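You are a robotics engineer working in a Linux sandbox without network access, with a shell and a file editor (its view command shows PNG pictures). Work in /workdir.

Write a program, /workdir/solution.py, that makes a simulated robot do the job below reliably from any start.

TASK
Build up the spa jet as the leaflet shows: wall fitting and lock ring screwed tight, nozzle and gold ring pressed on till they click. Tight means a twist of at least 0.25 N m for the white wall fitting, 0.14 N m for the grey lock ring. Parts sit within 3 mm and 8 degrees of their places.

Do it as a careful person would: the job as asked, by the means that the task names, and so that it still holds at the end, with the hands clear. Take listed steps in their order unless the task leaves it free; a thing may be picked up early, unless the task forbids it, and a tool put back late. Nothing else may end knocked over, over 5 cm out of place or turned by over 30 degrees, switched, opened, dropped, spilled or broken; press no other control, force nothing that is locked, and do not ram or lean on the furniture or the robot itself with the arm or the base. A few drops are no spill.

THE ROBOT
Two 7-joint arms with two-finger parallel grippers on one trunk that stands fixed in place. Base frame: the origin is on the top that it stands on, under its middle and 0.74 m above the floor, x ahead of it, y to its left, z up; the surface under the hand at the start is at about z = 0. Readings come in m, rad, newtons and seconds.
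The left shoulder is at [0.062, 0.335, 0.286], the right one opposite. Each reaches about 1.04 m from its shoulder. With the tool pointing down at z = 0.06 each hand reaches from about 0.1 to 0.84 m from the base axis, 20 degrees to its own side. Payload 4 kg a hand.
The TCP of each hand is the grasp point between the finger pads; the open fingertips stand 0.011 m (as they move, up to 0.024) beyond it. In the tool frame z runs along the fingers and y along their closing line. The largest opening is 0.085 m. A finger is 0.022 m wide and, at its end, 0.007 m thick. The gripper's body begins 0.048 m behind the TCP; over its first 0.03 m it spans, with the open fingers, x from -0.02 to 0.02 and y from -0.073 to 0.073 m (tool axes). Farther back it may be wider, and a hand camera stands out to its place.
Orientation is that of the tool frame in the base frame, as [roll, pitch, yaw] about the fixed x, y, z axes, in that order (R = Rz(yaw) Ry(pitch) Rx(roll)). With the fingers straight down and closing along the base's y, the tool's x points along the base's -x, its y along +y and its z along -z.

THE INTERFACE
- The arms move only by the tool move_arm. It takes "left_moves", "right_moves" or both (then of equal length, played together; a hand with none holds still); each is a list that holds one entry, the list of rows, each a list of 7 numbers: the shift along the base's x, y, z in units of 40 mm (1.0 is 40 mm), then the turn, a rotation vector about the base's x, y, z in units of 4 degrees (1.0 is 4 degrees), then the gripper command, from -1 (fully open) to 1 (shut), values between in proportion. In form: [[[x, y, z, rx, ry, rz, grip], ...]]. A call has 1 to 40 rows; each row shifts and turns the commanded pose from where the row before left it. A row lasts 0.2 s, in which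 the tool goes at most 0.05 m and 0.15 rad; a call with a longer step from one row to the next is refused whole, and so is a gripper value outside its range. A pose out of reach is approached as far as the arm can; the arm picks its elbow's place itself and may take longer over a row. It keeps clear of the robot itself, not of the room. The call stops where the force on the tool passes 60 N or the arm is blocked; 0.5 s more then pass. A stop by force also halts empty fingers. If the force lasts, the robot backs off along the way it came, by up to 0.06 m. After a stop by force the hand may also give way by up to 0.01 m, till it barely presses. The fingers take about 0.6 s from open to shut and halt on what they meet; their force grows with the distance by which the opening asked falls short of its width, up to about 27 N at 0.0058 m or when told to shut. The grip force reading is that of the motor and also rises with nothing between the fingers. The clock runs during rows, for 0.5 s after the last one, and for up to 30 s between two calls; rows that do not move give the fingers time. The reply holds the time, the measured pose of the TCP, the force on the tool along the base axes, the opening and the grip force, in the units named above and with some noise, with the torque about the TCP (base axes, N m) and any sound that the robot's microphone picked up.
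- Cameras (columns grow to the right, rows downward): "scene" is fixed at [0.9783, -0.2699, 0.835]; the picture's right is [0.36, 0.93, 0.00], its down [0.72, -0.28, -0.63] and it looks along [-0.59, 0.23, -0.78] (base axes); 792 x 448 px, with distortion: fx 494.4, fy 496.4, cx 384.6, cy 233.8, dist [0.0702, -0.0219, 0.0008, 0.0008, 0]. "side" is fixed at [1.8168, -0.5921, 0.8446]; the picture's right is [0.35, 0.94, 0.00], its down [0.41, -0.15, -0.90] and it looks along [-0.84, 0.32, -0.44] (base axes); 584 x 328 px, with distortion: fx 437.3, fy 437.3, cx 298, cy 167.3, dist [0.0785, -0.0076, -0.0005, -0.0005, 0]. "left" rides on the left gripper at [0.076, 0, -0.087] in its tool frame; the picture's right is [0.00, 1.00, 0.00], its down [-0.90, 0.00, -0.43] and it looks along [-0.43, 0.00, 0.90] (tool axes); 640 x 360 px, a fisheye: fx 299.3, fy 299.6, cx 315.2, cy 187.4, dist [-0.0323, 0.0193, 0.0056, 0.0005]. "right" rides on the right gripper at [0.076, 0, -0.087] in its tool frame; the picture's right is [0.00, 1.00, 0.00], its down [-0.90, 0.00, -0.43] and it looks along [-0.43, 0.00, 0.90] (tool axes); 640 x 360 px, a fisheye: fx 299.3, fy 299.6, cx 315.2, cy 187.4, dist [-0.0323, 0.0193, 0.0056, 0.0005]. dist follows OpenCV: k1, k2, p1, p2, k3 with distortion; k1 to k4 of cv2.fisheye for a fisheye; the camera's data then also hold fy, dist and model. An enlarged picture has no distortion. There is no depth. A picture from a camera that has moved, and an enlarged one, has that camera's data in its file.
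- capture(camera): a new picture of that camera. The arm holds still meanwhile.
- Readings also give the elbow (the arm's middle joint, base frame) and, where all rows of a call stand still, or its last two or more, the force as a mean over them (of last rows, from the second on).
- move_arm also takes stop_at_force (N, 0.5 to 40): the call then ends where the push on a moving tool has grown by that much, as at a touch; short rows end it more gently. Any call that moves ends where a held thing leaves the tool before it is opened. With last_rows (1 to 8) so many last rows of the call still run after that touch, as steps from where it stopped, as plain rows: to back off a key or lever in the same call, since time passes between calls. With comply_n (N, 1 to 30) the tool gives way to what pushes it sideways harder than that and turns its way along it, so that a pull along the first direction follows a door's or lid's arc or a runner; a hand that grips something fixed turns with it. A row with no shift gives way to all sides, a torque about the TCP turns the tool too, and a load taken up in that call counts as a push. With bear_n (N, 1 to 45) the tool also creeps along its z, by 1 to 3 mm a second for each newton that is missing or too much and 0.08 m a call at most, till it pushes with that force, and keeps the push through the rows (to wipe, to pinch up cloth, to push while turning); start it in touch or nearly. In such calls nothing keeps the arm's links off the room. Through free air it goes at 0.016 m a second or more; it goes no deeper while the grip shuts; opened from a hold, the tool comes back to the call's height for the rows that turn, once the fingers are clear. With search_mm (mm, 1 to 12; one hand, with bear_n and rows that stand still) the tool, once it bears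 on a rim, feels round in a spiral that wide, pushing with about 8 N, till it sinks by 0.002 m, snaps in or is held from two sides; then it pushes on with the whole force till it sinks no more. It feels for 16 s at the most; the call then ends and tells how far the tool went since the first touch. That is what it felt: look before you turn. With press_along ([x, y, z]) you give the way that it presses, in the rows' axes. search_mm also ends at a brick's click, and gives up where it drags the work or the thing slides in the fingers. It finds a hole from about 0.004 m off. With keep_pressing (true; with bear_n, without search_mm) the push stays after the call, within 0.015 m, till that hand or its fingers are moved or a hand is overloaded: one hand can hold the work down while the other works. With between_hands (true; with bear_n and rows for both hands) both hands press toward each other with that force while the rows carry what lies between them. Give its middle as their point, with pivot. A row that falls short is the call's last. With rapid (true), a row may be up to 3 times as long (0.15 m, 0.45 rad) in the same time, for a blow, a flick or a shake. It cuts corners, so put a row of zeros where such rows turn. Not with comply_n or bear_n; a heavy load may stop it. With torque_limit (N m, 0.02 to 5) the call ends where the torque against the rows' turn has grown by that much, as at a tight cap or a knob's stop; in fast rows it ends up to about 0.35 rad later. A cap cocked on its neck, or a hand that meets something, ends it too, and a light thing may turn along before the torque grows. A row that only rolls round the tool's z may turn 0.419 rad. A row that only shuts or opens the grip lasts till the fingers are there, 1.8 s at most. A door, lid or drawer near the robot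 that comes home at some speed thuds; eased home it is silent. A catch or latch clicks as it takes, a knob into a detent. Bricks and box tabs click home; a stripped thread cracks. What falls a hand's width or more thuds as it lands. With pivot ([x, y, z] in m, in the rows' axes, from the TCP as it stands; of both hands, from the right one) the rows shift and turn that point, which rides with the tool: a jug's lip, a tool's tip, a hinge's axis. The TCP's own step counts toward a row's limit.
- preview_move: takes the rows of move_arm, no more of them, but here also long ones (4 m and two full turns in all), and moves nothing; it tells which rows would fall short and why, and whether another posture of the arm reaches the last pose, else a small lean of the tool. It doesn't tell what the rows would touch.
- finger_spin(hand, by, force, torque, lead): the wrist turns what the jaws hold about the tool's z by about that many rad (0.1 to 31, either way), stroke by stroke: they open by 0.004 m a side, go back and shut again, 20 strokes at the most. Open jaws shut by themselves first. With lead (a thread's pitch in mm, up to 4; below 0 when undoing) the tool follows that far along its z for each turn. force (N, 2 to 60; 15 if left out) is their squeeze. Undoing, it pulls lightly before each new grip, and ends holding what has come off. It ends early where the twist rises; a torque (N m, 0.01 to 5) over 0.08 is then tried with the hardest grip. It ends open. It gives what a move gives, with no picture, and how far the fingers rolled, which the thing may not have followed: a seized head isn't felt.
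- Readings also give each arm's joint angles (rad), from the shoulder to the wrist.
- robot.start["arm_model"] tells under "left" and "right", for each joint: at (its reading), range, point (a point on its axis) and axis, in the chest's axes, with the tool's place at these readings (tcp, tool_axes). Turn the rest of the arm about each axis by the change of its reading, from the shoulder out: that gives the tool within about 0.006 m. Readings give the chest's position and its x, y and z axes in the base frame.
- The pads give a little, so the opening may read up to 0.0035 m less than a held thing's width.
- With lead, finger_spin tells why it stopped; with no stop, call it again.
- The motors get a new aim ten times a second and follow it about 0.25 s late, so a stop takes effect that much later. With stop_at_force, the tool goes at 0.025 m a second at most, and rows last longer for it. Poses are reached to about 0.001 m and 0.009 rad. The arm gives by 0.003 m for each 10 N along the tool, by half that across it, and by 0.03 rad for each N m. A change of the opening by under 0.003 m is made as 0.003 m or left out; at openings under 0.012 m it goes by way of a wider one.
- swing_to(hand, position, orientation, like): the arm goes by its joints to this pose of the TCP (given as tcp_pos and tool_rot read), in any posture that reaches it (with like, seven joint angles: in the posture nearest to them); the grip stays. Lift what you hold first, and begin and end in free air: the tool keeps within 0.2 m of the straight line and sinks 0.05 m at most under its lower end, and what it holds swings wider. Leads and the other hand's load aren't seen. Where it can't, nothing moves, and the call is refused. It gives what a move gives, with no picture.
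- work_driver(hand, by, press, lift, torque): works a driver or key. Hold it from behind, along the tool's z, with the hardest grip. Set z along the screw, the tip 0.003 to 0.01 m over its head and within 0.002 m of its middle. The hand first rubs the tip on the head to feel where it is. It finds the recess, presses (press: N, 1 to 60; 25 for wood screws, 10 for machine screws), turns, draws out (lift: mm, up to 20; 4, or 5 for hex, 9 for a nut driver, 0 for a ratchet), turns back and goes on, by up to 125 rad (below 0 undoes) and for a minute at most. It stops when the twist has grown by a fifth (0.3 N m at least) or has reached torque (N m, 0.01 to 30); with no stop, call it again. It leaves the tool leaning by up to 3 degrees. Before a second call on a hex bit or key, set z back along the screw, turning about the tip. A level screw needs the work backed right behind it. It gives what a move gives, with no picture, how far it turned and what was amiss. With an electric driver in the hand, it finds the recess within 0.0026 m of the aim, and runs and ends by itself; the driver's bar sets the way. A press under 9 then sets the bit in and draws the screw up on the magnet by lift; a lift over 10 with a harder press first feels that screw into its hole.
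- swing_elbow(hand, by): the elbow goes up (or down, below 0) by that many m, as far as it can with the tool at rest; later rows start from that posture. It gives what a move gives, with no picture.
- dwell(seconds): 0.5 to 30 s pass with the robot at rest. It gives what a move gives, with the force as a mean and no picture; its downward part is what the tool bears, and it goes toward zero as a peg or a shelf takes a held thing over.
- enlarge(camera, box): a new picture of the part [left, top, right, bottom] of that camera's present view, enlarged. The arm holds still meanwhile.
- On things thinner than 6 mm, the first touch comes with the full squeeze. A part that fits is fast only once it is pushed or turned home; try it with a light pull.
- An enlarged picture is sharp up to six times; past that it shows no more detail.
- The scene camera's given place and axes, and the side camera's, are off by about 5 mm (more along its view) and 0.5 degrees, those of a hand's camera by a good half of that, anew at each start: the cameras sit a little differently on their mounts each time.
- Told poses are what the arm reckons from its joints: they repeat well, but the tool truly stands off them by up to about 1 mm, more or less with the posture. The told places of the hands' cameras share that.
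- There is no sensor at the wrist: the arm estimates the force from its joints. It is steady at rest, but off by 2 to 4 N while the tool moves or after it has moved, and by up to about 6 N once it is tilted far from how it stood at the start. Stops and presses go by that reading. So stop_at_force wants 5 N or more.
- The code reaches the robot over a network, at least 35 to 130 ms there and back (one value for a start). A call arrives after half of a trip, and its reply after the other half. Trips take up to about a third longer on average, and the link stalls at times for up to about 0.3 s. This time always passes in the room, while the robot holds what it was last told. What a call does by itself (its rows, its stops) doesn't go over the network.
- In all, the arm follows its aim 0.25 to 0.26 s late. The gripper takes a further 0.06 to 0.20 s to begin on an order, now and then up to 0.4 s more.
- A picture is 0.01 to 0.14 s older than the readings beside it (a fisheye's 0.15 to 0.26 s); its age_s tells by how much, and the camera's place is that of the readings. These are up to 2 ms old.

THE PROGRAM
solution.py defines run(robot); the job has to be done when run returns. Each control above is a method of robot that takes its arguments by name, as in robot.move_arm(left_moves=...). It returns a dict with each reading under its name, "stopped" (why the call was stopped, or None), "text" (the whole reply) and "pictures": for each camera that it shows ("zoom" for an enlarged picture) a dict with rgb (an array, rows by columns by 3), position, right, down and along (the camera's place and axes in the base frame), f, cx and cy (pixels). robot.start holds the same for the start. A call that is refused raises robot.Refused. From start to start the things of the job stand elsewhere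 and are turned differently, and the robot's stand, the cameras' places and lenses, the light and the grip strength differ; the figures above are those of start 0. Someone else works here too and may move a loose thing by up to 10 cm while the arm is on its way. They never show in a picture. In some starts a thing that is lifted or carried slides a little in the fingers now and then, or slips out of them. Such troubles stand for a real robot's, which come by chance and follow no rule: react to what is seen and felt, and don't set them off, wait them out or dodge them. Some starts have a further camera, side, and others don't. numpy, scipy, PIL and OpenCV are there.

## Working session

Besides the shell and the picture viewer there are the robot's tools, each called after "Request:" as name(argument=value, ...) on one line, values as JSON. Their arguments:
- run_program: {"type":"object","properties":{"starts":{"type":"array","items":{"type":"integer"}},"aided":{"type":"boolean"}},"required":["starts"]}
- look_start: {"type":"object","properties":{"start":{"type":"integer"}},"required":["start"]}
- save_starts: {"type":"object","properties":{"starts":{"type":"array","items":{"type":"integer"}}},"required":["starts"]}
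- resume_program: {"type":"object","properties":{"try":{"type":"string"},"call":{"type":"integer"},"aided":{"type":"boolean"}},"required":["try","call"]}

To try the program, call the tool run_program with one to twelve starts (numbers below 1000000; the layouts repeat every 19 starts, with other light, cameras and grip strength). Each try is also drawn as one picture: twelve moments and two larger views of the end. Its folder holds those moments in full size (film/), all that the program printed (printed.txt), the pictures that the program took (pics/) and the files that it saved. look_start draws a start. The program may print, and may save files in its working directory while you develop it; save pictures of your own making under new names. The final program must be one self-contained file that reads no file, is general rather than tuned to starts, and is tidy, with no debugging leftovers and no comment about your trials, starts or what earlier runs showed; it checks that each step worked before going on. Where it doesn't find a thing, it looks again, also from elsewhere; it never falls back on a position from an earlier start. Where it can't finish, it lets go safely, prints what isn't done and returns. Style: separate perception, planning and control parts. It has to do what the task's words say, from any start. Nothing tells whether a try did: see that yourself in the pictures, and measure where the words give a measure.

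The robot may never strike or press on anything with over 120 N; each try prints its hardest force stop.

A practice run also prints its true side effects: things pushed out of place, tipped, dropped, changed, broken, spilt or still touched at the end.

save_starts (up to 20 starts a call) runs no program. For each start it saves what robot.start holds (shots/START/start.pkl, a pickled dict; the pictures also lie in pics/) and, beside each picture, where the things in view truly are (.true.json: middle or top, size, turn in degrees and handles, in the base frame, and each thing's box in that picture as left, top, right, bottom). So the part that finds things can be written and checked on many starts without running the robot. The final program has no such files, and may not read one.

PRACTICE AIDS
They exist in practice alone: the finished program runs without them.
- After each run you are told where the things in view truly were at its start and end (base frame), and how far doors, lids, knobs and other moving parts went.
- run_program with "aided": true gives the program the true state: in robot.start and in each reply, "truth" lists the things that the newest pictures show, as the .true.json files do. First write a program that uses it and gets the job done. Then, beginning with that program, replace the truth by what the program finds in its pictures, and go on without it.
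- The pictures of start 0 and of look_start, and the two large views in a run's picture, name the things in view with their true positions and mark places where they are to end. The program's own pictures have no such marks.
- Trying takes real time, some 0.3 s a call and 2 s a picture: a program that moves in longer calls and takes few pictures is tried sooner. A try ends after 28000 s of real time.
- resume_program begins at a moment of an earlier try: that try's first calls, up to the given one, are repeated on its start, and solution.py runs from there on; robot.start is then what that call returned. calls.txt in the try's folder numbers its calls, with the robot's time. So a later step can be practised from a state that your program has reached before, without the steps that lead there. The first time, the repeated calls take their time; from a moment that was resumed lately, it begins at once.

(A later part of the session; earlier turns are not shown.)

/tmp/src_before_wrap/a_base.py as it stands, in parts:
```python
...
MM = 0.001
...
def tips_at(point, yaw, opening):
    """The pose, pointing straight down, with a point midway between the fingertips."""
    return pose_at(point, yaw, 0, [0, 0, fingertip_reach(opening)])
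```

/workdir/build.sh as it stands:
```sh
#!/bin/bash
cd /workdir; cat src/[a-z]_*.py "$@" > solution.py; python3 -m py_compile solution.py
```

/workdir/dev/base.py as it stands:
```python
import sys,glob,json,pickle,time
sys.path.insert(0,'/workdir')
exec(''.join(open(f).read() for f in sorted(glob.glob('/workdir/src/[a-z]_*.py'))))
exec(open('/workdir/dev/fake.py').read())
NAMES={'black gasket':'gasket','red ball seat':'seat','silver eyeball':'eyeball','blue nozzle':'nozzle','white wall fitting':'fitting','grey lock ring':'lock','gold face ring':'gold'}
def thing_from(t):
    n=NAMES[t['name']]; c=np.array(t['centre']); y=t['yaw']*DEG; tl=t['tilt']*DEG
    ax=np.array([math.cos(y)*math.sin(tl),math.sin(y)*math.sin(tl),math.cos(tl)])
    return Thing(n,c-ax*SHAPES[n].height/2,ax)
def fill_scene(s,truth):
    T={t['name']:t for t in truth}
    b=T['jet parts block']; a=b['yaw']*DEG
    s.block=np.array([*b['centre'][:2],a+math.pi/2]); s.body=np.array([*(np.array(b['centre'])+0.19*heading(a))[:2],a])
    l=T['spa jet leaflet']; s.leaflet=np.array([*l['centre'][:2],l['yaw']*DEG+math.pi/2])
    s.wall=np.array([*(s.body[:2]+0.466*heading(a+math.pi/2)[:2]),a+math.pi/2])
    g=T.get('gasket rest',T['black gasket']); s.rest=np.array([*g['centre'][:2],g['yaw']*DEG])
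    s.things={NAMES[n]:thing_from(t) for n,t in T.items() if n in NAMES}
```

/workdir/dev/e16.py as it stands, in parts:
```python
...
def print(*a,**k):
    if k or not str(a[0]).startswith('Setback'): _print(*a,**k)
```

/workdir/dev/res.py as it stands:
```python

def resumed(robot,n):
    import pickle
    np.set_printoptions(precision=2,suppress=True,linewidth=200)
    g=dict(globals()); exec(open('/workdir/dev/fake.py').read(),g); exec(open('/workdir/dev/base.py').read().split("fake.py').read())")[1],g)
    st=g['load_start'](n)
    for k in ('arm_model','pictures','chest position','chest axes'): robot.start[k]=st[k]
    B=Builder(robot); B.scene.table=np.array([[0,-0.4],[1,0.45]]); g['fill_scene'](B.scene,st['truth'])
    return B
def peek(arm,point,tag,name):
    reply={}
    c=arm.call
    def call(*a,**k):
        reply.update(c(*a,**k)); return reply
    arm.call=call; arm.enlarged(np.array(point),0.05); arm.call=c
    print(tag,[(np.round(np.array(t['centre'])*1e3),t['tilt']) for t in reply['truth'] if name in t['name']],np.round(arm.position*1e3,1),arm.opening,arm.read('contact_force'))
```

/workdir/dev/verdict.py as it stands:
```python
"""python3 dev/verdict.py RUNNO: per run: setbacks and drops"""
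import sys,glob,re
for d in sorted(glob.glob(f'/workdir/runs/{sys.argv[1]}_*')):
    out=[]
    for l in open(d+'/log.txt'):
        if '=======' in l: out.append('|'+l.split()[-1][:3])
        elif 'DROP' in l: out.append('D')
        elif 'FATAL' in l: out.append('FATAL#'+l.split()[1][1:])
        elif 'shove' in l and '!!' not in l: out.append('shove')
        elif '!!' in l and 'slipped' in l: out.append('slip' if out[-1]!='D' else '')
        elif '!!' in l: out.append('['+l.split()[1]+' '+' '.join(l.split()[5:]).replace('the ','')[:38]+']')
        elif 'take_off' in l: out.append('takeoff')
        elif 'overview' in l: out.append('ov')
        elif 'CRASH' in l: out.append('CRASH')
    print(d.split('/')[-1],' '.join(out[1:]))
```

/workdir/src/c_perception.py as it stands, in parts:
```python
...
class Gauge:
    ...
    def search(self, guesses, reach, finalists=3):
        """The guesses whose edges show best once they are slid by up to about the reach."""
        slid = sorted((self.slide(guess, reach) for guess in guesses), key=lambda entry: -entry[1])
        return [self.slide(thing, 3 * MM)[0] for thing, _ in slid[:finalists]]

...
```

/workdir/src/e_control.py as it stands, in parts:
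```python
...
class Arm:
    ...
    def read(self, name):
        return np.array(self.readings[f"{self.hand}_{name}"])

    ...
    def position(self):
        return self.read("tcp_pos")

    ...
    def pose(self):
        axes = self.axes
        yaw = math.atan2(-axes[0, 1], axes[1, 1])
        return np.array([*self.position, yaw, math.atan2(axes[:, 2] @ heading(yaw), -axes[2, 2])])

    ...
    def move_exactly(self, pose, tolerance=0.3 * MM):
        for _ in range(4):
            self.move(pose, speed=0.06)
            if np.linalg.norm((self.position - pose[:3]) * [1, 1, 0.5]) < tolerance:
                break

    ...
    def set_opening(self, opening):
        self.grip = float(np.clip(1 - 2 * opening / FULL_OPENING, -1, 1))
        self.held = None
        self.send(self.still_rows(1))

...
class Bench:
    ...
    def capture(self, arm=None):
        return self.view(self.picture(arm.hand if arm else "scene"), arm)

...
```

Request:
run_program(starts=[501,502,503,504,505,506,507,508,509,510,511,512], aided=true)

```text
start 501: the program ran to its end; ended at 667 s after 326 calls; force stops 0; side effects: none; picture: runs/054_start501/film.png
truly, at the start (base frame, m): black gasket middle [0.188, 0.25, 0.011], turned -96.0 degrees; red ball seat middle [0.417, -0.184, 0.009], turned -149.0 degrees; silver eyeball middle [0.232, 0.022, 0.021], turned -128.0 degrees; blue nozzle middle [0.409, 0.209, 0.009], turned -102.0 degrees; white wall fitting middle [0.589, 0.252, 0.018], turned 167.0 degrees; grey lock ring middle [0.452, 0.019, 0.015], turned 127.0 degrees; gold face ring middle [0.187, -0.216, 0.009], turned 126.0 degrees; spa jet leaflet middle [0.628, -0.106, 0.133], turned -92.0 degrees; jet parts block middle [0.334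, 0.14, 0.008], turned -90.0 degrees; gasket rest middle [0.188, 0.25, 0.004], turned -96.0 degrees
truly, at the end (base frame, m): black gasket middle [0.335, -0.05, 0.087], turned -95.0 degrees; red ball seat middle [0.334, -0.05, 0.104], turned -152.0 degrees; silver eyeball middle [0.334, -0.05, 0.122], turned -131.0 degrees; blue nozzle middle [0.334, -0.05, 0.072], turned 80.0 degrees; white wall fitting middle [0.334, -0.05, 0.091], turned 157.0 degrees; grey lock ring middle [0.334, -0.05, 0.112], turned 126.0 degrees; gold face ring middle [0.334, -0.05, 0.124], turned 126.0 degrees
The spa jet is built up.

start 502: the program ran to its end; ended at 648 s after 330 calls; force stops 0; side effects: none; picture: runs/054_start502/film.png
truly, at the start (base frame, m): black gasket middle [0.219, 0.198, 0.011], turned -117.0 degrees; red ball seat middle [0.418, -0.084, 0.009], turned -172.0 degrees; silver eyeball middle [0.386, 0.051, 0.021], turned 7.0 degrees; blue nozzle middle [0.377, -0.216, 0.009], turned -151.0 degrees; white wall fitting middle [0.438, 0.227, 0.018], turned -151.0 degrees; grey lock ring middle [0.347, -0.322, 0.015], turned 88.0 degrees; gold face ring middle [0.211, -0.257, 0.009], turned 93.0 degrees; spa jet leaflet middle [0.582, -0.115, 0.133], turned -82.0 degrees; jet parts block middle [0.284, 0.09, 0.008], turned -90.0 degrees; gasket rest middle [0.219, 0.198, 0.004], turned -117.0 degrees
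truly, at the end (base frame, m): black gasket middle [0.284, -0.1, 0.087], turned 0.0 degrees; red ball seat middle [0.284, -0.1, 0.104], turned -172.0 degrees; silver eyeball middle [0.283, -0.1, 0.122], turned 7.0 degrees; blue nozzle middle [0.284, -0.1, 0.072], turned -153.0 degrees; white wall fitting middle [0.284, -0.1, 0.091], turned -159.0 degrees; grey lock ring middle [0.284, -0.1, 0.112], turned 93.0 degrees; gold face ring middle [0.284, -0.1, 0.124], turned 93.0 degrees
The spa jet is built up.

start 503: the program ran to its end; ended at 1017 s after 617 calls; force stops 0; side effects: none; picture: runs/054_start503/film.png
truly, at the start (base frame, m): black gasket middle [0.157, -0.123, 0.011], turned 23.0 degrees; red ball seat middle [0.825, -0.123, 0.009], turned 10.0 degrees; silver eyeball middle [0.229, -0.12, 0.012], turned -109.0 degrees; blue nozzle middle [0.332, -0.017, 0.009], turned 160.0 degrees; white wall fitting middle [0.326, -0.161, 0.018], turned -47.0 degrees; grey lock ring middle [0.522, -0.189, 0.015], turned -79.0 degrees; gold face ring middle [0.681, -0.073, 0.009], turned 143.0 degrees; spa jet leaflet middle [0.414, 0.239, 0.133], turned 5.0 degrees; jet parts block middle [0.26, -0.016, 0.008], turned 0.0 degrees
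truly, at the end (base frame, m): black gasket middle [0.45, -0.016, 0.087], turned 81.0 degrees; red ball seat middle [0.45, -0.015, 0.104], turned -78.0 degrees; silver eyeball middle [0.45, -0.015, 0.122], turned -157.0 degrees; blue nozzle middle [0.45, -0.016, 0.072], turned -90.0 degrees; white wall fitting middle [0.45, -0.016, 0.092], turned -138.0 degrees; grey lock ring middle [0.45, -0.016, 0.112], turned -74.0 degrees; gold face ring middle [0.45, -0.016, 0.124], turned 143.0 degrees
Setback: the fitting slipped out of the fingers
Setback: the fitting slipped out of the fingers
Setback: the seat slipped out of the fingers
The spa jet is built up.

start 504: the program ran to its end; ended at 895 s after 434 calls; force stops 0; side effects: none; picture: runs/054_start504/film.png
truly, at the start (base frame, m): black gasket middle [0.268, 0.174, 0.011], turned -82.0 degrees; red ball seat middle [0.31, -0.324, 0.009], turned 36.0 degrees; silver eyeball middle [0.227, 0.173, 0.021], turned 76.0 degrees; blue nozzle middle [0.188, 0.118, 0.009], turned 29.0 degrees; white wall fitting middle [0.37, 0.148, 0.018], turned -58.0 degrees; grey lock ring middle [0.453, -0.218, 0.015], turned 8.0 degrees; gold face ring middle [0.211, -0.108, 0.009], turned -108.0 degrees; spa jet leaflet middle [0.633, -0.098, 0.133], turned -97.0 degrees; jet parts block middle [0.334, 0.04, 0.008], turned -90.0 degrees; gasket rest middle [0.268, 0.174, 0.004], turned -82.0 degrees
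truly, at the end (base frame, m): black gasket middle [0.334, -0.15, 0.087], turned -26.0 degrees; red ball seat middle [0.335, -0.15, 0.104], turned 12.0 degrees; silver eyeball middle [0.335, -0.15, 0.122], turned 46.0 degrees; blue nozzle middle [0.334, -0.15, 0.072], turned 90.0 degrees; white wall fitting middle [0.334, -0.15, 0.092], turned -59.0 degrees; grey lock ring middle [0.334, -0.15, 0.112], turned -18.0 degrees; gold face ring middle [0.334, -0.15, 0.124], turned -107.0 degrees
Setback: the seat has been moved
The spa jet is built up.

start 505: the program ran to its end; ended at 655 s after 329 calls; force stops 0; side effects: none; picture: runs/054_start505/film.png
truly, at the start (base frame, m): black gasket middle [0.263, -0.063, 0.011], turned -3.0 degrees; red ball seat middle [0.519, 0.076, 0.009], turned 106.0 degrees; silver eyeball middle [0.395, -0.125, 0.021], turned 38.0 degrees; blue nozzle middle [0.672, -0.113, 0.009], turned -66.0 degrees; white wall fitting middle [0.48, -0.176, 0.018], turned -89.0 degrees; grey lock ring middle [0.621, -0.195, 0.015], turned 8.0 degrees; gold face ring middle [0.662, 0.074, 0.009], turned 60.0 degrees; spa jet leaflet middle [0.5, 0.251, 0.133], turned 6.0 degrees; jet parts block middle [0.41, -0.016, 0.008], turned 0.0 degrees; gasket rest middle [0.263, -0.063, 0.004], turned -3.0 degrees
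truly, at the end (base frame, m): black gasket middle [0.599, -0.016, 0.087], turned -5.0 degrees; red ball seat middle [0.6, -0.016, 0.104], turned 106.0 degrees; silver eyeball middle [0.6, -0.016, 0.122], turned 39.0 degrees; blue nozzle middle [0.6, -0.016, 0.072], turned -42.0 degrees; white wall fitting middle [0.6, -0.016, 0.091], turned -93.0 degrees; grey lock ring middle [0.6, -0.016, 0.112], turned 13.0 degrees; gold face ring middle [0.6, -0.016, 0.124], turned 60.0 degrees
The spa jet is built up.

start 506: the program ran to its end; ended at 710 s after 373 calls; force stops 0; side effects: none; picture: runs/054_start506/film.png
truly, at the start (base frame, m): black gasket middle [0.167, -0.046, 0.011], turned -28.0 degrees; red ball seat middle [0.798, -0.011, 0.009], turned -94.0 degrees; silver eyeball middle [0.362, -0.124, 0.021], turned -141.0 degrees; blue nozzle middle [0.198, -0.23, 0.009], turned -58.0 degrees; white wall fitting middle [0.217, 0.095, 0.018], turned -106.0 degrees; grey lock ring middle [0.72, -0.084, 0.015], turned -158.0 degrees; gold face ring middle [0.618, 0.075, 0.009], turned -73.0 degrees; spa jet leaflet middle [0.532, 0.286, 0.133], turned 12.0 degrees; jet parts block middle [0.31, -0.016, 0.008], turned 0.0 degrees
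truly, at the end (base frame, m): black gasket middle [0.5, -0.015, 0.087], turned -32.0 degrees; red ball seat middle [0.5, -0.016, 0.104], turned -52.0 degrees; silver eyeball middle [0.5, -0.016, 0.122], turned -144.0 degrees; blue nozzle middle [0.5, -0.016, 0.072], turned 70.0 degrees; white wall fitting middle [0.5, -0.016, 0.091], turned -113.0 degrees; grey lock ring middle [0.5, -0.016, 0.112], turned -157.0 degrees; gold face ring middle [0.5, -0.016, 0.124], turned -74.0 degrees
Setback: the eyeball has been moved
The spa jet is built up.

start 507: the program ran to its end; ended at 701 s after 361 calls; force stops 0; side effects: none; picture: runs/054_start507/film.png
truly, at the start (base frame, m): black gasket middle [0.248, 0.278, 0.011], turned -91.0 degrees; red ball seat middle [0.375, -0.39, 0.009], turned -44.0 degrees; silver eyeball middle [0.214, 0.08, 0.021], turned 15.0 degrees; blue nozzle middle [0.441, -0.09, 0.009], turned 139.0 degrees; white wall fitting middle [0.465, 0.229, 0.018], turned -148.0 degrees; grey lock ring middle [0.363, -0.264, 0.015], turned -6.0 degrees; gold face ring middle [0.253, -0.214, 0.009], turned -117.0 degrees; spa jet leaflet middle [0.619, -0.053, 0.133], turned -91.0 degrees; jet parts block middle [0.334, 0.14, 0.008], turned -90.0 degrees; gasket rest middle [0.248, 0.278, 0.004], turned -91.0 degrees
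truly, at the end (base frame, m): black gasket middle [0.333, -0.05, 0.087], turned -95.0 degrees; red ball seat middle [0.334, -0.05, 0.104], turned -46.0 degrees; silver eyeball middle [0.334, -0.05, 0.122], turned 14.0 degrees; blue nozzle middle [0.334, -0.05, 0.072], turned -50.0 degrees; white wall fitting middle [0.334, -0.05, 0.091], turned -151.0 degrees; grey lock ring middle [0.334, -0.05, 0.112], turned -5.0 degrees; gold face ring middle [0.334, -0.05, 0.124], turned -117.0 degrees
The spa jet is built up.

start 508: the program ran to its end; ended at 696 s after 372 calls; force stops 0; side effects: none; picture: runs/054_start508/film.png
truly, at the start (base frame, m): black gasket middle [0.296, -0.171, 0.011], turned -26.0 degrees; red ball seat middle [0.752, 0.113, 0.009], turned 98.0 degrees; silver eyeball middle [0.577, 0.107, 0.021], turned 133.0 degrees; blue nozzle middle [0.308, -0.01, 0.009], turned 1.0 degrees; white wall fitting middle [0.549, -0.128, 0.018], turned 119.0 degrees; grey lock ring middle [0.868, -0.123, 0.015], turned -153.0 degrees; gold face ring middle [0.691, -0.165, 0.009], turned 30.0 degrees; jet parts block middle [0.41, -0.016, 0.008], turned 0.0 degrees; spa jet leaflet middle [0.586, 0.261, 0.133], turned -4.0 degrees; gasket rest middle [0.296, -0.171, 0.004], turned -26.0 degrees
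truly, at the end (base frame, m): black gasket middle [0.601, -0.016, 0.087], turned -31.0 degrees; red ball seat middle [0.6, -0.016, 0.104], turned 106.0 degrees; silver eyeball middle [0.6, -0.015, 0.122], turned 134.0 degrees; blue nozzle middle [0.6, -0.016, 0.072], turned -89.0 degrees; white wall fitting middle [0.6, -0.016, 0.091], turned 113.0 degrees; grey lock ring middle [0.6, -0.016, 0.112], turned -135.0 degrees; gold face ring middle [0.6, -0.016, 0.124], turned 30.0 degrees
Setback: the seat slipped out of the fingers
Setback: the lock has been moved
The spa jet is built up.

start 509: the program ran to its end; ended at 688 s after 350 calls; force stops 0; side effects: none; picture: runs/054_start509/film.png
truly, at the start (base frame, m): black gasket middle [0.304, 0.251, 0.011], turned -84.0 degrees; red ball seat middle [0.378, -0.437, 0.009], turned 32.0 degrees; silver eyeball middle [0.229, 0.25, 0.021], turned -113.0 degrees; blue nozzle middle [0.433, -0.071, 0.009], turned 63.0 degrees; white wall fitting middle [0.185, 0.182, 0.018], turned 171.0 degrees; grey lock ring middle [0.22, -0.214, 0.015], turned 159.0 degrees; gold face ring middle [0.419, -0.28, 0.009], turned 53.0 degrees; gasket rest middle [0.304, 0.251, 0.004], turned -84.0 degrees; spa jet leaflet middle [0.622, 0.015, 0.133], turned -74.0 degrees; jet parts block middle [0.334, 0.14, 0.008], turned -90.0 degrees
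truly, at the end (base frame, m): black gasket middle [0.333, -0.05, 0.087], turned -89.0 degrees; red ball seat middle [0.334, -0.05, 0.104], turned 33.0 degrees; silver eyeball middle [0.334, -0.05, 0.122], turned -112.0 degrees; blue nozzle middle [0.334, -0.05, 0.072], turned -154.0 degrees; white wall fitting middle [0.334, -0.05, 0.091], turned 159.0 degrees; grey lock ring middle [0.334, -0.05, 0.112], turned 166.0 degrees; gold face ring middle [0.334, -0.05, 0.124], turned 40.0 degrees
Setback: the gold slipped out of the fingers
The spa jet is built up.

start 510: the program ran to its end; ended at 824 s after 443 calls; force stops 0; side effects: none; picture: runs/054_start510/film.png
truly, at the start (base frame, m): black gasket middle [0.28, -0.003, 0.011], turned -5.0 degrees; red ball seat middle [0.978, 0.06, 0.009], turned 103.0 degrees; silver eyeball middle [0.299, -0.178, 0.021], turned 68.0 degrees; blue nozzle middle [0.623, 0.071, 0.009], turned -107.0 degrees; white wall fitting middle [0.568, -0.192, 0.018], turned 1.0 degrees; grey lock ring middle [0.51, 0.077, 0.015], turned 45.0 degrees; gold face ring middle [0.906, 0.044, 0.009], turned 164.0 degrees; spa jet leaflet middle [0.611, 0.239, 0.133], turned 2.0 degrees; jet parts block middle [0.41, -0.016, 0.008], turned 0.0 degrees; gasket rest middle [0.28, -0.003, 0.004], turned -5.0 degrees
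truly, at the end (base frame, m): black gasket middle [0.6, -0.016, 0.087], turned -9.0 degrees; red ball seat middle [0.601, -0.016, 0.104], turned 91.0 degrees; silver eyeball middle [0.601, -0.016, 0.122], turned 71.0 degrees; blue nozzle middle [0.6, -0.016, 0.072], turned -51.0 degrees; white wall fitting middle [0.6, -0.016, 0.092], turned -1.0 degrees; grey lock ring middle [0.6, -0.016, 0.112], turned 49.0 degrees; gold face ring middle [0.6, -0.016, 0.124], turned -76.0 degrees
Setback: the seat has been moved
The spa jet is built up.

start 511: the program ran to its end; ended at 728 s after 359 calls; force stops 0; side effects: none; picture: runs/054_start511/film.png
truly, at the start (base frame, m): black gasket middle [0.121, -0.051, 0.011], turned -10.0 degrees; red ball seat middle [0.704, 0.08, 0.009], turned 99.0 degrees; silver eyeball middle [0.46, 0.108, 0.021], turned -116.0 degrees; blue nozzle middle [0.127, 0.045, 0.009], turned -11.0 degrees; white wall fitting middle [0.41, -0.142, 0.018], turned -82.0 degrees; grey lock ring middle [0.761, -0.141, 0.015], turned -68.0 degrees; gold face ring middle [0.528, -0.221, 0.009], turned -155.0 degrees; spa jet leaflet middle [0.541, 0.265, 0.133], turned 1.0 degrees; jet parts block middle [0.26, -0.016, 0.008], turned 0.0 degrees
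truly, at the end (base frame, m): black gasket middle [0.45, -0.016, 0.087], turned -10.0 degrees; red ball seat middle [0.45, -0.016, 0.104], turned 90.0 degrees; silver eyeball middle [0.451, -0.016, 0.122], turned -107.0 degrees; white wall fitting middle [0.45, -0.016, 0.091], turned -91.0 degrees; grey lock ring middle [0.45, -0.016, 0.112], turned -155.0 degrees; gold face ring middle [0.45, -0.016, 0.124], turned -160.0 degrees
The spa jet is built up.

start 512: the program ran to its end; ended at 937 s after 445 calls; force stops 0; side effects: none; picture: runs/054_start512/film.png
truly, at the start (base frame, m): black gasket middle [0.204, 0.366, 0.011], turned -108.0 degrees; red ball seat middle [0.042, -0.148, 0.009], turned -141.0 degrees; silver eyeball middle [0.316, 0.318, 0.021], turned 78.0 degrees; blue nozzle middle [0.314, -0.051, 0.009], turned -31.0 degrees; white wall fitting middle [0.059, 0.121, 0.018], turned 58.0 degrees; grey lock ring middle [0.287, -0.118, 0.015], turned 102.0 degrees; gold face ring middle [0.204, -0.363, 0.009], turned 169.0 degrees; spa jet leaflet middle [0.514, -0.044, 0.133], turned -100.0 degrees; gasket rest middle [0.204, 0.366, 0.004], turned -108.0 degrees; jet parts block middle [0.234, 0.24, 0.008], turned -90.0 degrees
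truly, at the end (base frame, m): black gasket middle [0.234, 0.051, 0.087], turned -113.0 degrees; red ball seat middle [0.234, 0.05, 0.104], turned -142.0 degrees; silver eyeball middle [0.234, 0.05, 0.122], turned 78.0 degrees; blue nozzle middle [0.234, 0.05, 0.072], turned 142.0 degrees; white wall fitting middle [0.234, 0.05, 0.091], turned 52.0 degrees; grey lock ring middle [0.234, 0.05, 0.112], turned 106.0 degrees; gold face ring middle [0.234, 0.05, 0.124], turned 170.0 degrees
Setback: the fitting does not sit in its place
The spa jet is built up.
```

```bash
cd /workdir; python3 dev/verdict.py 054; grep -l "leant on" runs/054*/log.txt; grep -h "drift" runs/054*/log.txt | wc -l; grep -n "fitting\|finger_spin" runs/054_start512/log.txt | cut -c1-210 | tail -22
```

```text
054_start501 |noz |gas |fit |sea |eye |loc |gol
054_start502 |noz |gas |fit |sea |eye |loc |gol
054_start503 |noz |gas |fit slip |fit slip |fit |sea slip |sea |eye |loc |gol
054_start504 |noz |gas |fit |sea [#208 seat has been moved] |sea |eye ov |loc |gol
054_start505 |noz |gas |fit |sea |eye |loc |gol
054_start506 |noz |gas |fit |sea |eye [#264 eyeball has been moved] |eye |loc |gol
054_start507 |noz |gas |fit |sea |eye |loc |gol
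054_start508 |noz |gas |fit |sea slip |sea |eye |loc [#257 lock has been moved] |loc |gol
054_start509 |noz |gas |fit |sea |eye |loc |gol slip |gol
054_start510 |noz |gas |fit |sea [#251 seat has been moved] |sea |eye |loc |gol
054_start511 |noz |gas |fit |sea |eye |loc |gol
054_start512 |noz |gas |fit [#227 fitting does not sit in its place] |fit |sea |eye |loc |gol
11
59: 311.8 #193    measure g30/32 fitting foot[59.6 120.7 0.1] tilt0.0 err[0.6 -0.3 -0.5] ttilt0 q0.87
60: 316.2 #197    measure g31/33 fitting foot[59.4 120.8 -0.0] tilt0.0 err[0.4 -0.2 -0.6] ttilt0 q0.87
61: 318.7 #200    measure g32/34 fitting foot[59.8 120.6 0.2] tilt0.2 err[-0.3 -0.4 -0.4] ttilt0 q0.88
63: 324.8 #204    choose1 g33/35 fitting foot[234.8 50.2 107.7] tilt0.3 err[-0.3 0.1 0.1] ttilt0 q0.86 moved [0.0 -0.3 0.0]
67: 368.1 #213      finger_spin {'by': 6.8, 'torque': 0.34} p [234.1 50.1 112.5] F [0.1, -0.6, 1.6] w 0.0693  {'fingers rolled': 6.807, 'strokes': 4}
68: 403.8 #217      finger_spin {'by': 6.8, 'torque': 0.34} p [233.8 49.9 109.1] F [-0.9, -1.6, 0.8] w 0.0693  {'fingers rolled': 6.807, 'strokes': 4}
69: 421.3 #222      finger_spin {'by': 6.8, 'torque': 0.34} p [234.1 50.2 108.8] F [-0.4, -1.9, 1.4] w 0.0695 the twist at the wrist rose to the torque asked for {'fingers rolled': 0.75, 'strokes': 2}
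70: 426.9 #227    choose7 g34/37 fitting foot[234.6 49.8 76.1] tilt0.4 err[0.6 -0.1 -0.5] ttilt0 q0.86 moved [0.5 0.1 3.5]
71: 426.9 #227   look_on_body right fitting foot[234.6 49.8 76.1] tilt0.4 err[0.6 -0.1 -0.5] ttilt0
72: 426.9 #227   !! add Trouble the fitting does not sit in its place
73: 426.9 #227 add =========== fitting
74: 429.5 #229    choose7 g35/38 fitting foot[234.7 49.9 76.3] tilt0.4 err[0.7 0.1 -0.3] ttilt0 q0.85 moved [0.6 0.3 3.7]
75: 429.5 #229   look_on_body right fitting foot[234.7 49.9 76.3] tilt0.4 err[0.7 0.1 -0.3] ttilt0
76: 520.5 #267      finger_spin {'by': -8.0} p [234.4 49.8 112.9] F [-0.6, -1.3, 0.9] w 0.0707  {'fingers rolled': -7.994, 'strokes': 4}
77: 546.6 #271      finger_spin {'by': 6.8, 'torque': 0.34} p [234.0 50.6 110.3] F [0.0, -2.4, 2.8] w 0.0707  {'fingers rolled': 6.807, 'strokes': 3}
78: 591.2 #276      finger_spin {'by': 6.8, 'torque': 0.34} p [234.2 49.8 108.9] F [0.8, -0.3, 0.9] w 0.0705 the twist at the wrist rose to the torque asked for {'fingers rolled': 5.393, 'strokes': 4}
79: 596.5 #281    choose7 g36/39 fitting foot[234.2 50.0 74.0] tilt0.3 err[0.1 -0.0 0.4] ttilt0 q0.88 moved [0.1 0.4 1.4]
80: 596.5 #281   look_on_body right fitting foot[234.2 50.0 74.0] tilt0.3 err[0.1 -0.0 0.4] ttilt0
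89: 632.8 #304    choose9 g41/45 fitting foot[233.8 49.0 74.5] tilt0.0 err[-0.2 -1.0 0.9] ttilt0 q0.78 moved [-0.1 -0.2 0.3]
118: 774.9 #385      finger_spin {'by': 6.8, 'torque': 0.2} p [233.4 49.9 130.8] F [0.3, -0.2, 0.9] w 0.0727  {'fingers rolled': 6.807, 'strokes': 4}
119: 809.3 #387      finger_spin {'by': 6.8, 'torque': 0.2} p [234.4 49.6 127.8] F [0.2, 0.0, 0.6] w 0.0715  {'fingers rolled': 6.807, 'strokes': 4}
120: 850.9 #391      finger_spin {'by': 6.8, 'torque': 0.2} p [234.3 50.0 124.5] F [0.7, 0.1, 0.8] w 0.0715 the twist at the wrist rose to the torque asked for {'fingers rolled': 5.044, 'strokes': 5}
```

```bash
cd /workdir; cat > dev/spins.py <<'E'
import glob,re,sys
rows={0.34:[],0.2:[]}
for d in sorted(sum((glob.glob(f'runs/{a}_*') for a in sys.argv[1:]),[])):
    tot=0;n=0
    try: L=open(d+'/log.txt').read().split('\n')
    except: continue
    for i,l in enumerate(L):
        if '=====' in l: tot=0;n=0
        m=re.search(r"finger_spin \{'by': 6.8, 'torque': ([\d.]+)\} p \[\S+ \S+ (\S+)\] F (\[.*?\]).*'fingers rolled': (-?[\d.]+), 'strokes': (\d+)",l)
        if m:
            tot+=float(m[4]); n+=1
            if 'rose' in l:
                nx=next((x for x in L[i:] if 'look_on_body' in x),'')
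                f=re.search(r'foot\[\S+ \S+ (\S+)\].*err\[\S+ \S+ (\S+)\]',nx)
                rows[float(m[1])].append((round(tot,1),round(float(f[1])-float(f[2]),1) if f else None,float(m[2]),d[5:8]+'/'+d.split('start')[1],m[5]))
for k,R in rows.items():
    R.sort(key=lambda r:r[0]); print(k,len(R)); print(' '.join(f'{r[0]}:{r[1]}' for r in R)); print(R[:8]); print(R[-4:])
E
python3 dev/spins.py 047 048 050 052 054
```

```text
0.34 25
12.2:73.6 14.4:76.6 16.8:74.6 17.7:74.6 18.2:74.6 18.2:73.6 18.2:74.6 18.4:73.6 18.4:73.6 18.4:74.6 18.4:73.6 18.5:73.6 18.6:74.6 18.8:73.6 18.8:73.6 18.8:73.6 18.8:73.6 18.9:73.6 19.0:73.6 19.0:73.6 19.0:73.6 19.0:73.6 19.0:73.6 19.0:73.6 19.1:73.6
[(12.2, 73.6, 108.9, '054/512', '4'), (14.4, 76.6, 108.8, '054/512', '2'), (16.8, 74.6, 109.1, '052/436', '4'), (17.7, 74.6, 108.5, '054/504', '4'), (18.2, 74.6, 108.9, '052/425', '4'), (18.2, 73.6, 108.2, '052/428', '4'), (18.2, 74.6, 107.9, '054/506', '4'), (18.4, 73.6, 108.6, '052/432', '8')]
[(19.0, 73.6, 110.2, '052/454', '4'), (19.0, 73.6, 109.5, '054/510', '4'), (19.0, 73.6, 109.0, '054/511', '4'), (19.1, 73.6, 109.3, '052/429', '5')]
0.2 22
18.2:97.4 18.4:97.4 18.4:97.4 18.4:97.4 18.4:97.4 18.4:97.4 18.4:97.4 18.5:97.4 18.6:97.4 18.7:97.4 18.7:97.4 18.7:97.4 18.7:97.4 18.7:97.4 18.7:97.4 18.8:97.4 18.9:97.4 19.0:97.4 19.0:97.4 19.3:97.4 19.3:97.4 19.8:97.4
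[(18.2, 97.4, 125.6, '054/507', '4'), (18.4, 97.4, 125.4, '052/430', '4'), (18.4, 97.4, 125.0, '052/433', '4'), (18.4, 97.4, 124.9, '054/502', '4'), (18.4, 97.4, 125.8, '054/506', '4'), (18.4, 97.4, 125.6, '054/508', '4'), (18.4, 97.4, 127.5, '054/509', '4'), (18.5, 97.4, 124.6, '054/510', '4')]
[(19.0, 97.4, 124.9, '054/511', '4'), (19.3, 97.4, 125.6, '052/425', '5'), (19.3, 97.4, 125.7, '054/504', '4'), (19.8, 97.4, 124.9, '052/436', '5')]
```

```bash
cd /workdir; sed -n 62,67p runs/054_start512/log.txt | cut -c1-200; sed -n 1,4p runs/054_start512/log.txt | cut -c1-200;  sed -n 208,224p runs/054_start512/calls.txt; ls runs/054_start512
```

```text
 320.7 #201   pick right yaw225 lean0 w55.3 held[0.5 0.0 33.1] lean_up0.5
 324.8 #204    choose1 g33/35 fitting foot[234.8 50.2 107.7] tilt0.3 err[-0.3 0.1 0.1] ttilt0 q0.86 moved [0.0 -0.3 0.0]
 324.8 #204    choose9 g33/36 body foot[234.1 49.7 -1.1] tilt0.0 q0.67 moved [-0.4 -0.4 -1.4]
 328.4 #206   feel_down touch=True foot[234.3 49.7 83.5]
 328.4 #206   insert axis[234.1 49.7 -1.1] q[ 0.6  0.6 -0.7  1.9  0.5  0.9 -0.9]
 368.1 #213      finger_spin {'by': 6.8, 'torque': 0.34} p [234.1 50.1 112.5] F [0.1, -0.6, 1.6] w 0.0693  {'fingers rolled': 6.807, 'strokes': 4}
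  18.5 #4    drift left False room 241 [ 2.64 -0.4   1.72  1.56  0.12  1.73  2.19] [280.9 139.6 371.7]
  46.5 #19   overview 4
  46.5 #19   survey body[0.233 0.048 4.712] seat[40.8 -150.0] nozzle[311.4 -52.8] gold[203.0 -369.4] gasket[203.0 363.0] fitting[55.6 119.5] lock[287.4 -121.7] eyeball[314.0 321.5]
  73.5 #34   calibrate right [1.6 -0.1 -0.9 1.2 -1.0 -1.1] [234.3 49.9 0.0]
208 330.6 s move_arm
209 331.8 s move_arm
210 333.1 s move_arm
211 334.0 s move_arm
212 335.0 s move_arm
213 368.1 s finger_spin
214 369.1 s move_arm
215 370.1 s move_arm
216 371.0 s move_arm
217 403.8 s finger_spin
218 404.8 s move_arm
219 405.7 s move_arm
220 406.7 s move_arm
221 407.7 s move_arm
222 421.3 s finger_spin
223 422.3 s move_arm
224 423.9 s move_arm
calls.txt
film
film.png
fits.pkl
g
log.txt
pics
printed.txt
solution.py
```

```bash
cd /workdir; grep -h "rose to" runs/052_start436/log.txt runs/054_start504/log.txt runs/054_start501/log.txt | cut -c1-200; cat > dev/e20.py <<'E'

def run(robot):
    B=resumed(robot,0)
    arm=min(B.bench.arms,key=lambda a:a.position[2])
    def look(tag):
        r=robot.capture(camera=arm.hand)
        print(tag,[(t['name'],np.round(np.array(t['centre'])*1e3,1),t['yaw'],t['tilt']) for t in r['truth'] if 'fitting' in t['name'] or 'black' in t['name']],np.round(arm.position*1e3,1),arm.opening)
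    look('first')
    for k in range(3):
        r=arm.call('finger_spin',hand=arm.hand,by=6.8,force=15,torque=0.34,lead=3.0)
        print(r['stopped'],r.get('fingers rolled'),r.get('strokes'),r['time_s'],r[arm.hand+'_torque'],r.get('heard'))
        look(k)
E
./build.sh dev/res.py dev/e20.py
```

```text
 460.4 #236      finger_spin {'by': 6.8, 'torque': 0.34} p [234.1 49.8 109.1] F [-1.5, -0.1, 0.0] w 0.0695 the twist at the wrist rose to the torque asked for {'fingers rolled': 3.211, 'strokes': 4}
 728.9 #350      finger_spin {'by': 6.8, 'torque': 0.2} p [234.7 49.6 124.9] F [-1.4, 0.1, 1.0] w 0.0716 the twist at the wrist rose to the torque asked for {'fingers rolled': 6.144, 'strokes': 5}
 373.5 #191      finger_spin {'by': 6.8, 'torque': 0.34} p [334.0 -149.5 108.5] F [-0.1, -0.4, -0.2] w 0.0704 the twist at the wrist rose to the torque asked for {'fingers rolled': 4.067, 'strokes': 4
 816.0 #383      finger_spin {'by': 6.8, 'torque': 0.2} p [334.0 -149.6 125.7] F [-0.5, -2.5, -0.1] w 0.0728 the twist at the wrist rose to the torque asked for {'fingers rolled': 5.707, 'strokes': 4}
 378.0 #184      finger_spin {'by': 6.8, 'torque': 0.34} p [333.7 -50.3 109.2] F [-0.4, 1.1, 0.7] w 0.0694 the twist at the wrist rose to the torque asked for {'fingers rolled': 5.149, 'strokes': 4}
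 603.7 #284      finger_spin {'by': 6.8, 'torque': 0.2} p [333.9 -50.5 125.5] F [2.7, -1.4, 1.5] w 0.0724 the twist at the wrist rose to the torque asked for {'fingers rolled': 5.271, 'strokes': 5}
```

Request:
resume_program(try="054_start512", call=222, aided=true)

```text
start 512: the program ran to its end; ended at 493 s after 7 calls; force stops 0; side effects: none; picture: runs/055_start512/film.png
truly, at the start (base frame, m): black gasket middle [0.204, 0.366, 0.011], turned -108.0 degrees; red ball seat middle [0.042, -0.148, 0.009], turned -141.0 degrees; silver eyeball middle [0.316, 0.318, 0.021], turned 78.0 degrees; blue nozzle middle [0.314, -0.051, 0.009], turned -31.0 degrees; white wall fitting middle [0.059, 0.121, 0.018], turned 58.0 degrees; grey lock ring middle [0.287, -0.118, 0.015], turned 102.0 degrees; gold face ring middle [0.204, -0.363, 0.009], turned 169.0 degrees; spa jet leaflet middle [0.514, -0.044, 0.133], turned -100.0 degrees; gasket rest middle [0.204, 0.366, 0.004], turned -108.0 degrees; jet parts block middle [0.234, 0.24, 0.008], turned -90.0 degrees
truly, at the end (base frame, m): black gasket middle [0.234, 0.05, 0.087], turned -114.0 degrees; red ball seat middle [0.042, -0.148, 0.009], turned -141.0 degrees; silver eyeball middle [0.316, 0.318, 0.021], turned 78.0 degrees; blue nozzle middle [0.234, 0.05, 0.072], turned 142.0 degrees; white wall fitting middle [0.234, 0.05, 0.091], turned 53.0 degrees; grey lock ring middle [0.287, -0.118, 0.015], turned 102.0 degrees; gold face ring middle [0.204, -0.363, 0.009], turned 169.0 degrees; jet parts block middle [0.234, 0.24, 0.008], turned -90.0 degrees; spa jet leaflet middle [0.514, -0.044, 0.133], turned -100.0 degrees; gasket rest middle [0.209, 0.364, 0.004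], turned -109.0 degrees
first [('black gasket', array([234.,  50.,  87.]), -109.0, 0), ('white wall fitting', array([234.,  50.,  94.]), -56.0, 0)] [234.1  50.  108.9] 0.0695
the twist at the wrist rose to the torque asked for 1.536 4 453.4 [0.32, 0.05, 0.08] None
0 [('black gasket', array([233.,  50.,  87.]), -111.0, 0), ('white wall fitting', array([234.,  50.,  93.]), -151.0, 0)] [234.1  49.9 109. ] 0.0695
the twist at the wrist rose to the torque asked for 1.798 3 472.2 [0.07, -0.03, 0.13] None
1 [('black gasket', array([234.,  50.,  87.]), -114.0, 0), ('white wall fitting', array([234.,  50.,  91.]), 55.0, 0)] [234.2  49.9 109.1] 0.0693
the twist at the wrist rose to the torque asked for 0.017 2 492.7 [0.15, 0.06, 0.08] None
2 [('black gasket', array([234.,  50.,  87.]), -114.0, 0), ('white wall fitting', array([234.,  50.,  91.]), 53.0, 0)] [234.1  50.3 109.5] 0.0693
```

Request:
resume_program(try="052_start436", call=236, aided=true)

```text
start 436: the program ran to its end; ended at 500 s after 7 calls; force stops 0; side effects: none; picture: runs/056_start436/film.png
truly, at the start (base frame, m): black gasket middle [0.204, 0.366, 0.011], turned -108.0 degrees; red ball seat middle [0.042, -0.148, 0.009], turned -141.0 degrees; silver eyeball middle [0.316, 0.318, 0.021], turned 78.0 degrees; blue nozzle middle [0.314, -0.051, 0.009], turned -31.0 degrees; white wall fitting middle [0.059, 0.121, 0.018], turned 58.0 degrees; grey lock ring middle [0.287, -0.118, 0.015], turned 102.0 degrees; gold face ring middle [0.204, -0.363, 0.009], turned 169.0 degrees; spa jet leaflet middle [0.514, -0.044, 0.133], turned -100.0 degrees; gasket rest middle [0.204, 0.366, 0.004], turned -108.0 degrees; jet parts block middle [0.234, 0.24, 0.008], turned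 -90.0 degrees
truly, at the end (base frame, m): black gasket middle [0.234, 0.049, 0.087], turned -115.0 degrees; red ball seat middle [0.042, -0.148, 0.009], turned -141.0 degrees; silver eyeball middle [0.316, 0.318, 0.021], turned 78.0 degrees; blue nozzle middle [0.234, 0.05, 0.072], turned 128.0 degrees; white wall fitting middle [0.234, 0.05, 0.091], turned 49.0 degrees; grey lock ring middle [0.287, -0.118, 0.015], turned 102.0 degrees; gold face ring middle [0.204, -0.363, 0.009], turned 169.0 degrees; jet parts block middle [0.234, 0.24, 0.008], turned -90.0 degrees; spa jet leaflet middle [0.514, -0.044, 0.133], turned -100.0 degrees; gasket rest middle [0.206, 0.364, 0.004], turned -108.0 degrees
first [('black gasket', array([234.,  50.,  87.]), -112.0, 0), ('white wall fitting', array([234.,  50.,  92.]), 147.0, 0)] [234.1  49.9 109.3] 0.0695
the twist at the wrist rose to the torque asked for 1.606 3 476.3 [0.04, 0.01, 0.05] None
0 [('black gasket', array([234.,  49.,  87.]), -115.0, 0), ('white wall fitting', array([234.,  50.,  91.]), 51.0, 0)] [234.8  49.5 109.2] 0.0695
the twist at the wrist rose to the torque asked for 0.0 2 487.8 [0.1, 0.0, 0.0] None
1 [('black gasket', array([234.,  49.,  87.]), -115.0, 0), ('white wall fitting', array([234.,  50.,  91.]), 50.0, 0)] [234.4  49.8 109.1] 0.0695
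the twist at the wrist rose to the torque asked for 0.0 2 499.4 [0.17, 0.15, -0.06] None
2 [('black gasket', array([234.,  49.,  87.]), -115.0, 0), ('white wall fitting', array([234.,  50.,  91.]), 49.0, 0)] [233.7  50.1 109.1] 0.0695
```

Request:
resume_program(try="054_start504", call=191, aided=true)

```text
start 504: the program ran to its end; ended at 411 s after 7 calls; force stops 0; side effects: none; picture: runs/057_start504/film.png
truly, at the start (base frame, m): black gasket middle [0.268, 0.174, 0.011], turned -82.0 degrees; red ball seat middle [0.31, -0.324, 0.009], turned 36.0 degrees; silver eyeball middle [0.227, 0.173, 0.021], turned 76.0 degrees; blue nozzle middle [0.188, 0.118, 0.009], turned 29.0 degrees; white wall fitting middle [0.37, 0.148, 0.018], turned -58.0 degrees; grey lock ring middle [0.453, -0.218, 0.015], turned 8.0 degrees; gold face ring middle [0.211, -0.108, 0.009], turned -108.0 degrees; spa jet leaflet middle [0.633, -0.098, 0.133], turned -97.0 degrees; jet parts block middle [0.334, 0.04, 0.008], turned -90.0 degrees; gasket rest middle [0.268, 0.174, 0.004], turned -82.0 degrees
truly, at the end (base frame, m): black gasket middle [0.334, -0.15, 0.087], turned -26.0 degrees; red ball seat middle [0.31, -0.324, 0.009], turned 36.0 degrees; silver eyeball middle [0.225, 0.176, 0.021], turned 75.0 degrees; blue nozzle middle [0.334, -0.15, 0.072], turned 90.0 degrees; white wall fitting middle [0.334, -0.15, 0.091], turned -67.0 degrees; grey lock ring middle [0.453, -0.218, 0.015], turned 8.0 degrees; gold face ring middle [0.211, -0.108, 0.009], turned -108.0 degrees; jet parts block middle [0.334, 0.04, 0.008], turned -90.0 degrees; spa jet leaflet middle [0.633, -0.098, 0.133], turned -97.0 degrees; gasket rest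 middle [0.267, 0.172, 0.004], turned -83.0 degrees
first [('black gasket', array([ 334., -150.,   87.]), -26.0, 0), ('white wall fitting', array([ 334., -150.,   92.]), -30.0, 0)] [ 333.9 -149.5  108.6] 0.0704
the twist at the wrist rose to the torque asked for 0.541 2 387.1 [0.12, -0.23, -0.16] None
0 [('black gasket', array([ 334., -150.,   87.]), -26.0, 0), ('white wall fitting', array([ 334., -150.,   91.]), -66.0, 0)] [ 333.4 -149.7  108.7] 0.0701
the twist at the wrist rose to the torque asked for 0.0 2 398.9 [0.02, -0.06, -0.15] None
1 [('black gasket', array([ 334., -150.,   87.]), -26.0, 0), ('white wall fitting', array([ 334., -150.,   91.]), -67.0, 0)] [ 334.  -149.7  109.2] 0.0701
the twist at the wrist rose to the torque asked for 0.0 2 410.4 [0.13, -0.22, -0.09] None
2 [('black gasket', array([ 334., -150.,   87.]), -26.0, 0), ('white wall fitting', array([ 334., -150.,   91.]), -67.0, 0)] [ 334.1 -149.9  109.3] 0.0696
```

Request:
resume_program(try="054_start501", call=184, aided=true)

```text
start 501: the program ran to its end; ended at 413 s after 7 calls; force stops 0; side effects: none; picture: runs/058_start501/film.png
truly, at the start (base frame, m): black gasket middle [0.188, 0.25, 0.011], turned -96.0 degrees; red ball seat middle [0.417, -0.184, 0.009], turned -149.0 degrees; silver eyeball middle [0.232, 0.022, 0.021], turned -128.0 degrees; blue nozzle middle [0.409, 0.209, 0.009], turned -102.0 degrees; white wall fitting middle [0.589, 0.252, 0.018], turned 167.0 degrees; grey lock ring middle [0.452, 0.019, 0.015], turned 127.0 degrees; gold face ring middle [0.187, -0.216, 0.009], turned 126.0 degrees; spa jet leaflet middle [0.628, -0.106, 0.133], turned -92.0 degrees; jet parts block middle [0.334, 0.14, 0.008], turned -90.0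 degrees; gasket rest middle [0.188, 0.25, 0.004], turned -96.0 degrees
truly, at the end (base frame, m): black gasket middle [0.335, -0.05, 0.087], turned -95.0 degrees; red ball seat middle [0.417, -0.184, 0.009], turned -149.0 degrees; silver eyeball middle [0.232, 0.022, 0.021], turned -128.0 degrees; blue nozzle middle [0.334, -0.05, 0.072], turned 80.0 degrees; white wall fitting middle [0.334, -0.05, 0.091], turned 156.0 degrees; grey lock ring middle [0.452, 0.019, 0.015], turned 127.0 degrees; gold face ring middle [0.187, -0.216, 0.009], turned 126.0 degrees; jet parts block middle [0.334, 0.14, 0.008], turned -90.0 degrees; spa jet leaflet middle [0.628, -0.106, 0.133], turned -92.0 degrees; gasket rest middle [0.188, 0.244, 0.004], turned -89.0 degrees
first [('black gasket', array([335., -50.,  87.]), -95.0, 0), ('white wall fitting', array([334., -50.,  91.]), 161.0, 0)] [333.5 -50.4 109.3] 0.0694
the twist at the wrist rose to the torque asked for 0.017 2 389.9 [-0.22, -0.16, -0.11] None
0 [('black gasket', array([335., -50.,  87.]), -95.0, 0), ('white wall fitting', array([334., -50.,  91.]), 158.0, 0)] [333.5 -50.7 109.3] 0.0694
the twist at the wrist rose to the torque asked for 0.017 2 401.4 [-0.23, 0.04, -0.12] None
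1 [('black gasket', array([335., -50.,  87.]), -95.0, 0), ('white wall fitting', array([334., -50.,  91.]), 156.0, 0)] [333.5 -50.7 109.5] 0.0694
the twist at the wrist rose to the torque asked for 0.0 2 413.0 [-0.01, 0.04, -0.14] None
2 [('black gasket', array([335., -50.,  87.]), -95.0, 0), ('white wall fitting', array([334., -50.,  91.]), 156.0, 0)] [333.4 -50.6 109.6] 0.0694
```

```bash
cd /workdir; ls runs | tail -4; grep -n "finger_spin\|insert axis" runs/054_start501/log.txt | cut -c1-150; cat > dev/e21.py <<'E'

def run(robot):
    B=resumed(robot,0)
    arm=min(B.bench.arms,key=lambda a:a.position[2])
    def look():
        r=robot.capture(camera=arm.hand)
        return [(t['name'][:5],round(t['centre'][2]*1e3),t['yaw']) for t in r['truth'] if 'fitting' in t['name'] or 'black' in t['name']]
    arm.set_opening(0.0684); xy=arm.position[:2]
    print(look(),arm.position)
    for tq in (0.1,0.1,0.15,0.2,0.25,0.3,0.34,0.34,0.4,0.5,0.6,0.8,1.0):
        arm.move_exactly(tips_at([*xy,0.0912],arm.pose[3],0.0564),0.5*MM)
        r=arm.call('finger_spin',hand=arm.hand,by=6.8,force=15,torque=tq,lead=3.0)
        print(tq,(r['stopped'] or '')[:40],r.get('fingers rolled'),r.get('strokes'),round(arm.position[2]*1e3,1),r.get('heard'),look())
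E
./build.sh dev/res.py dev/e21.py; grep -n "finger_spin" runs/054_start501/calls.txt
```

```text
055_start512
056_start436
057_start504
058_start501
26: 158.4 #101   insert axis[334.3 -50.6 0.3] q[ 0.9  0.6 -0.   1.7 -0.   0.8  1.2]
41: 206.8 #132   insert axis[334.6 -51.1 0.1] q[ 1.3  0.6  0.7  1.9 -0.5  0.8 -1.8]
54: 257.7 #168   insert axis[334.3 -50.6 0.3] q[ 1.1  0.6  0.2  1.7 -0.1  0.8  1.8]
55: 300.1 #177      finger_spin {'by': 6.8, 'torque': 0.34} p [333.2 -50.5 113.9] F [1.2, 1.6, 1.7] w 0.0694  {'fingers rolled': 6.807, 'strokes': 4}
56: 333.5 #179      finger_spin {'by': 6.8, 'torque': 0.34} p [333.7 -50.2 110.7] F [-0.9, 1.0, -0.8] w 0.0694  {'fingers rolled': 6.807, 'strokes': 3
57: 378.0 #184      finger_spin {'by': 6.8, 'torque': 0.34} p [333.7 -50.3 109.2] F [-0.4, 1.1, 0.7] w 0.0694 the twist at the wrist rose to the torqu
70: 410.8 #211   insert axis[334.5 -50.4 0.3] q[ 0.7  0.6 -0.4  1.7  0.3  0.9  0.4]
83: 447.3 #240   insert axis[334.3 -50.8 0.1] q[ 0.7  0.6 -0.4  1.7  0.2  1.   0.4]
96: 485.1 #270   insert axis[334.5 -49.5 -0.6] q[ 0.7  0.6 -0.4  1.7  0.3  0.9  0.4]
97: 529.1 #280      finger_spin {'by': 6.8, 'torque': 0.2} p [333.7 -50.0 130.3] F [-1.2, 0.2, 0.9] w 0.0731  {'fingers rolled': 6.807, 'strokes': 4}
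98: 563.7 #282      finger_spin {'by': 6.8, 'torque': 0.2} p [333.3 -50.3 126.9] F [-1.0, -0.5, 0.3] w 0.0731  {'fingers rolled': 6.807, 'strokes': 4}
99: 603.7 #284      finger_spin {'by': 6.8, 'torque': 0.2} p [333.9 -50.5 125.5] F [2.7, -1.4, 1.5] w 0.0724 the twist at the wrist rose to the torque
112: 636.9 #308   insert axis[334.0 -50.6 -0.4] q[ 0.9  0.6 -0.1  1.7  0.1  0.9 -0.7]
177:177 300.1 s finger_spin
179:179 333.5 s finger_spin
184:184 378.0 s finger_spin
280:280 529.1 s finger_spin
282:282 563.7 s finger_spin
284:284 603.7 s finger_spin
```

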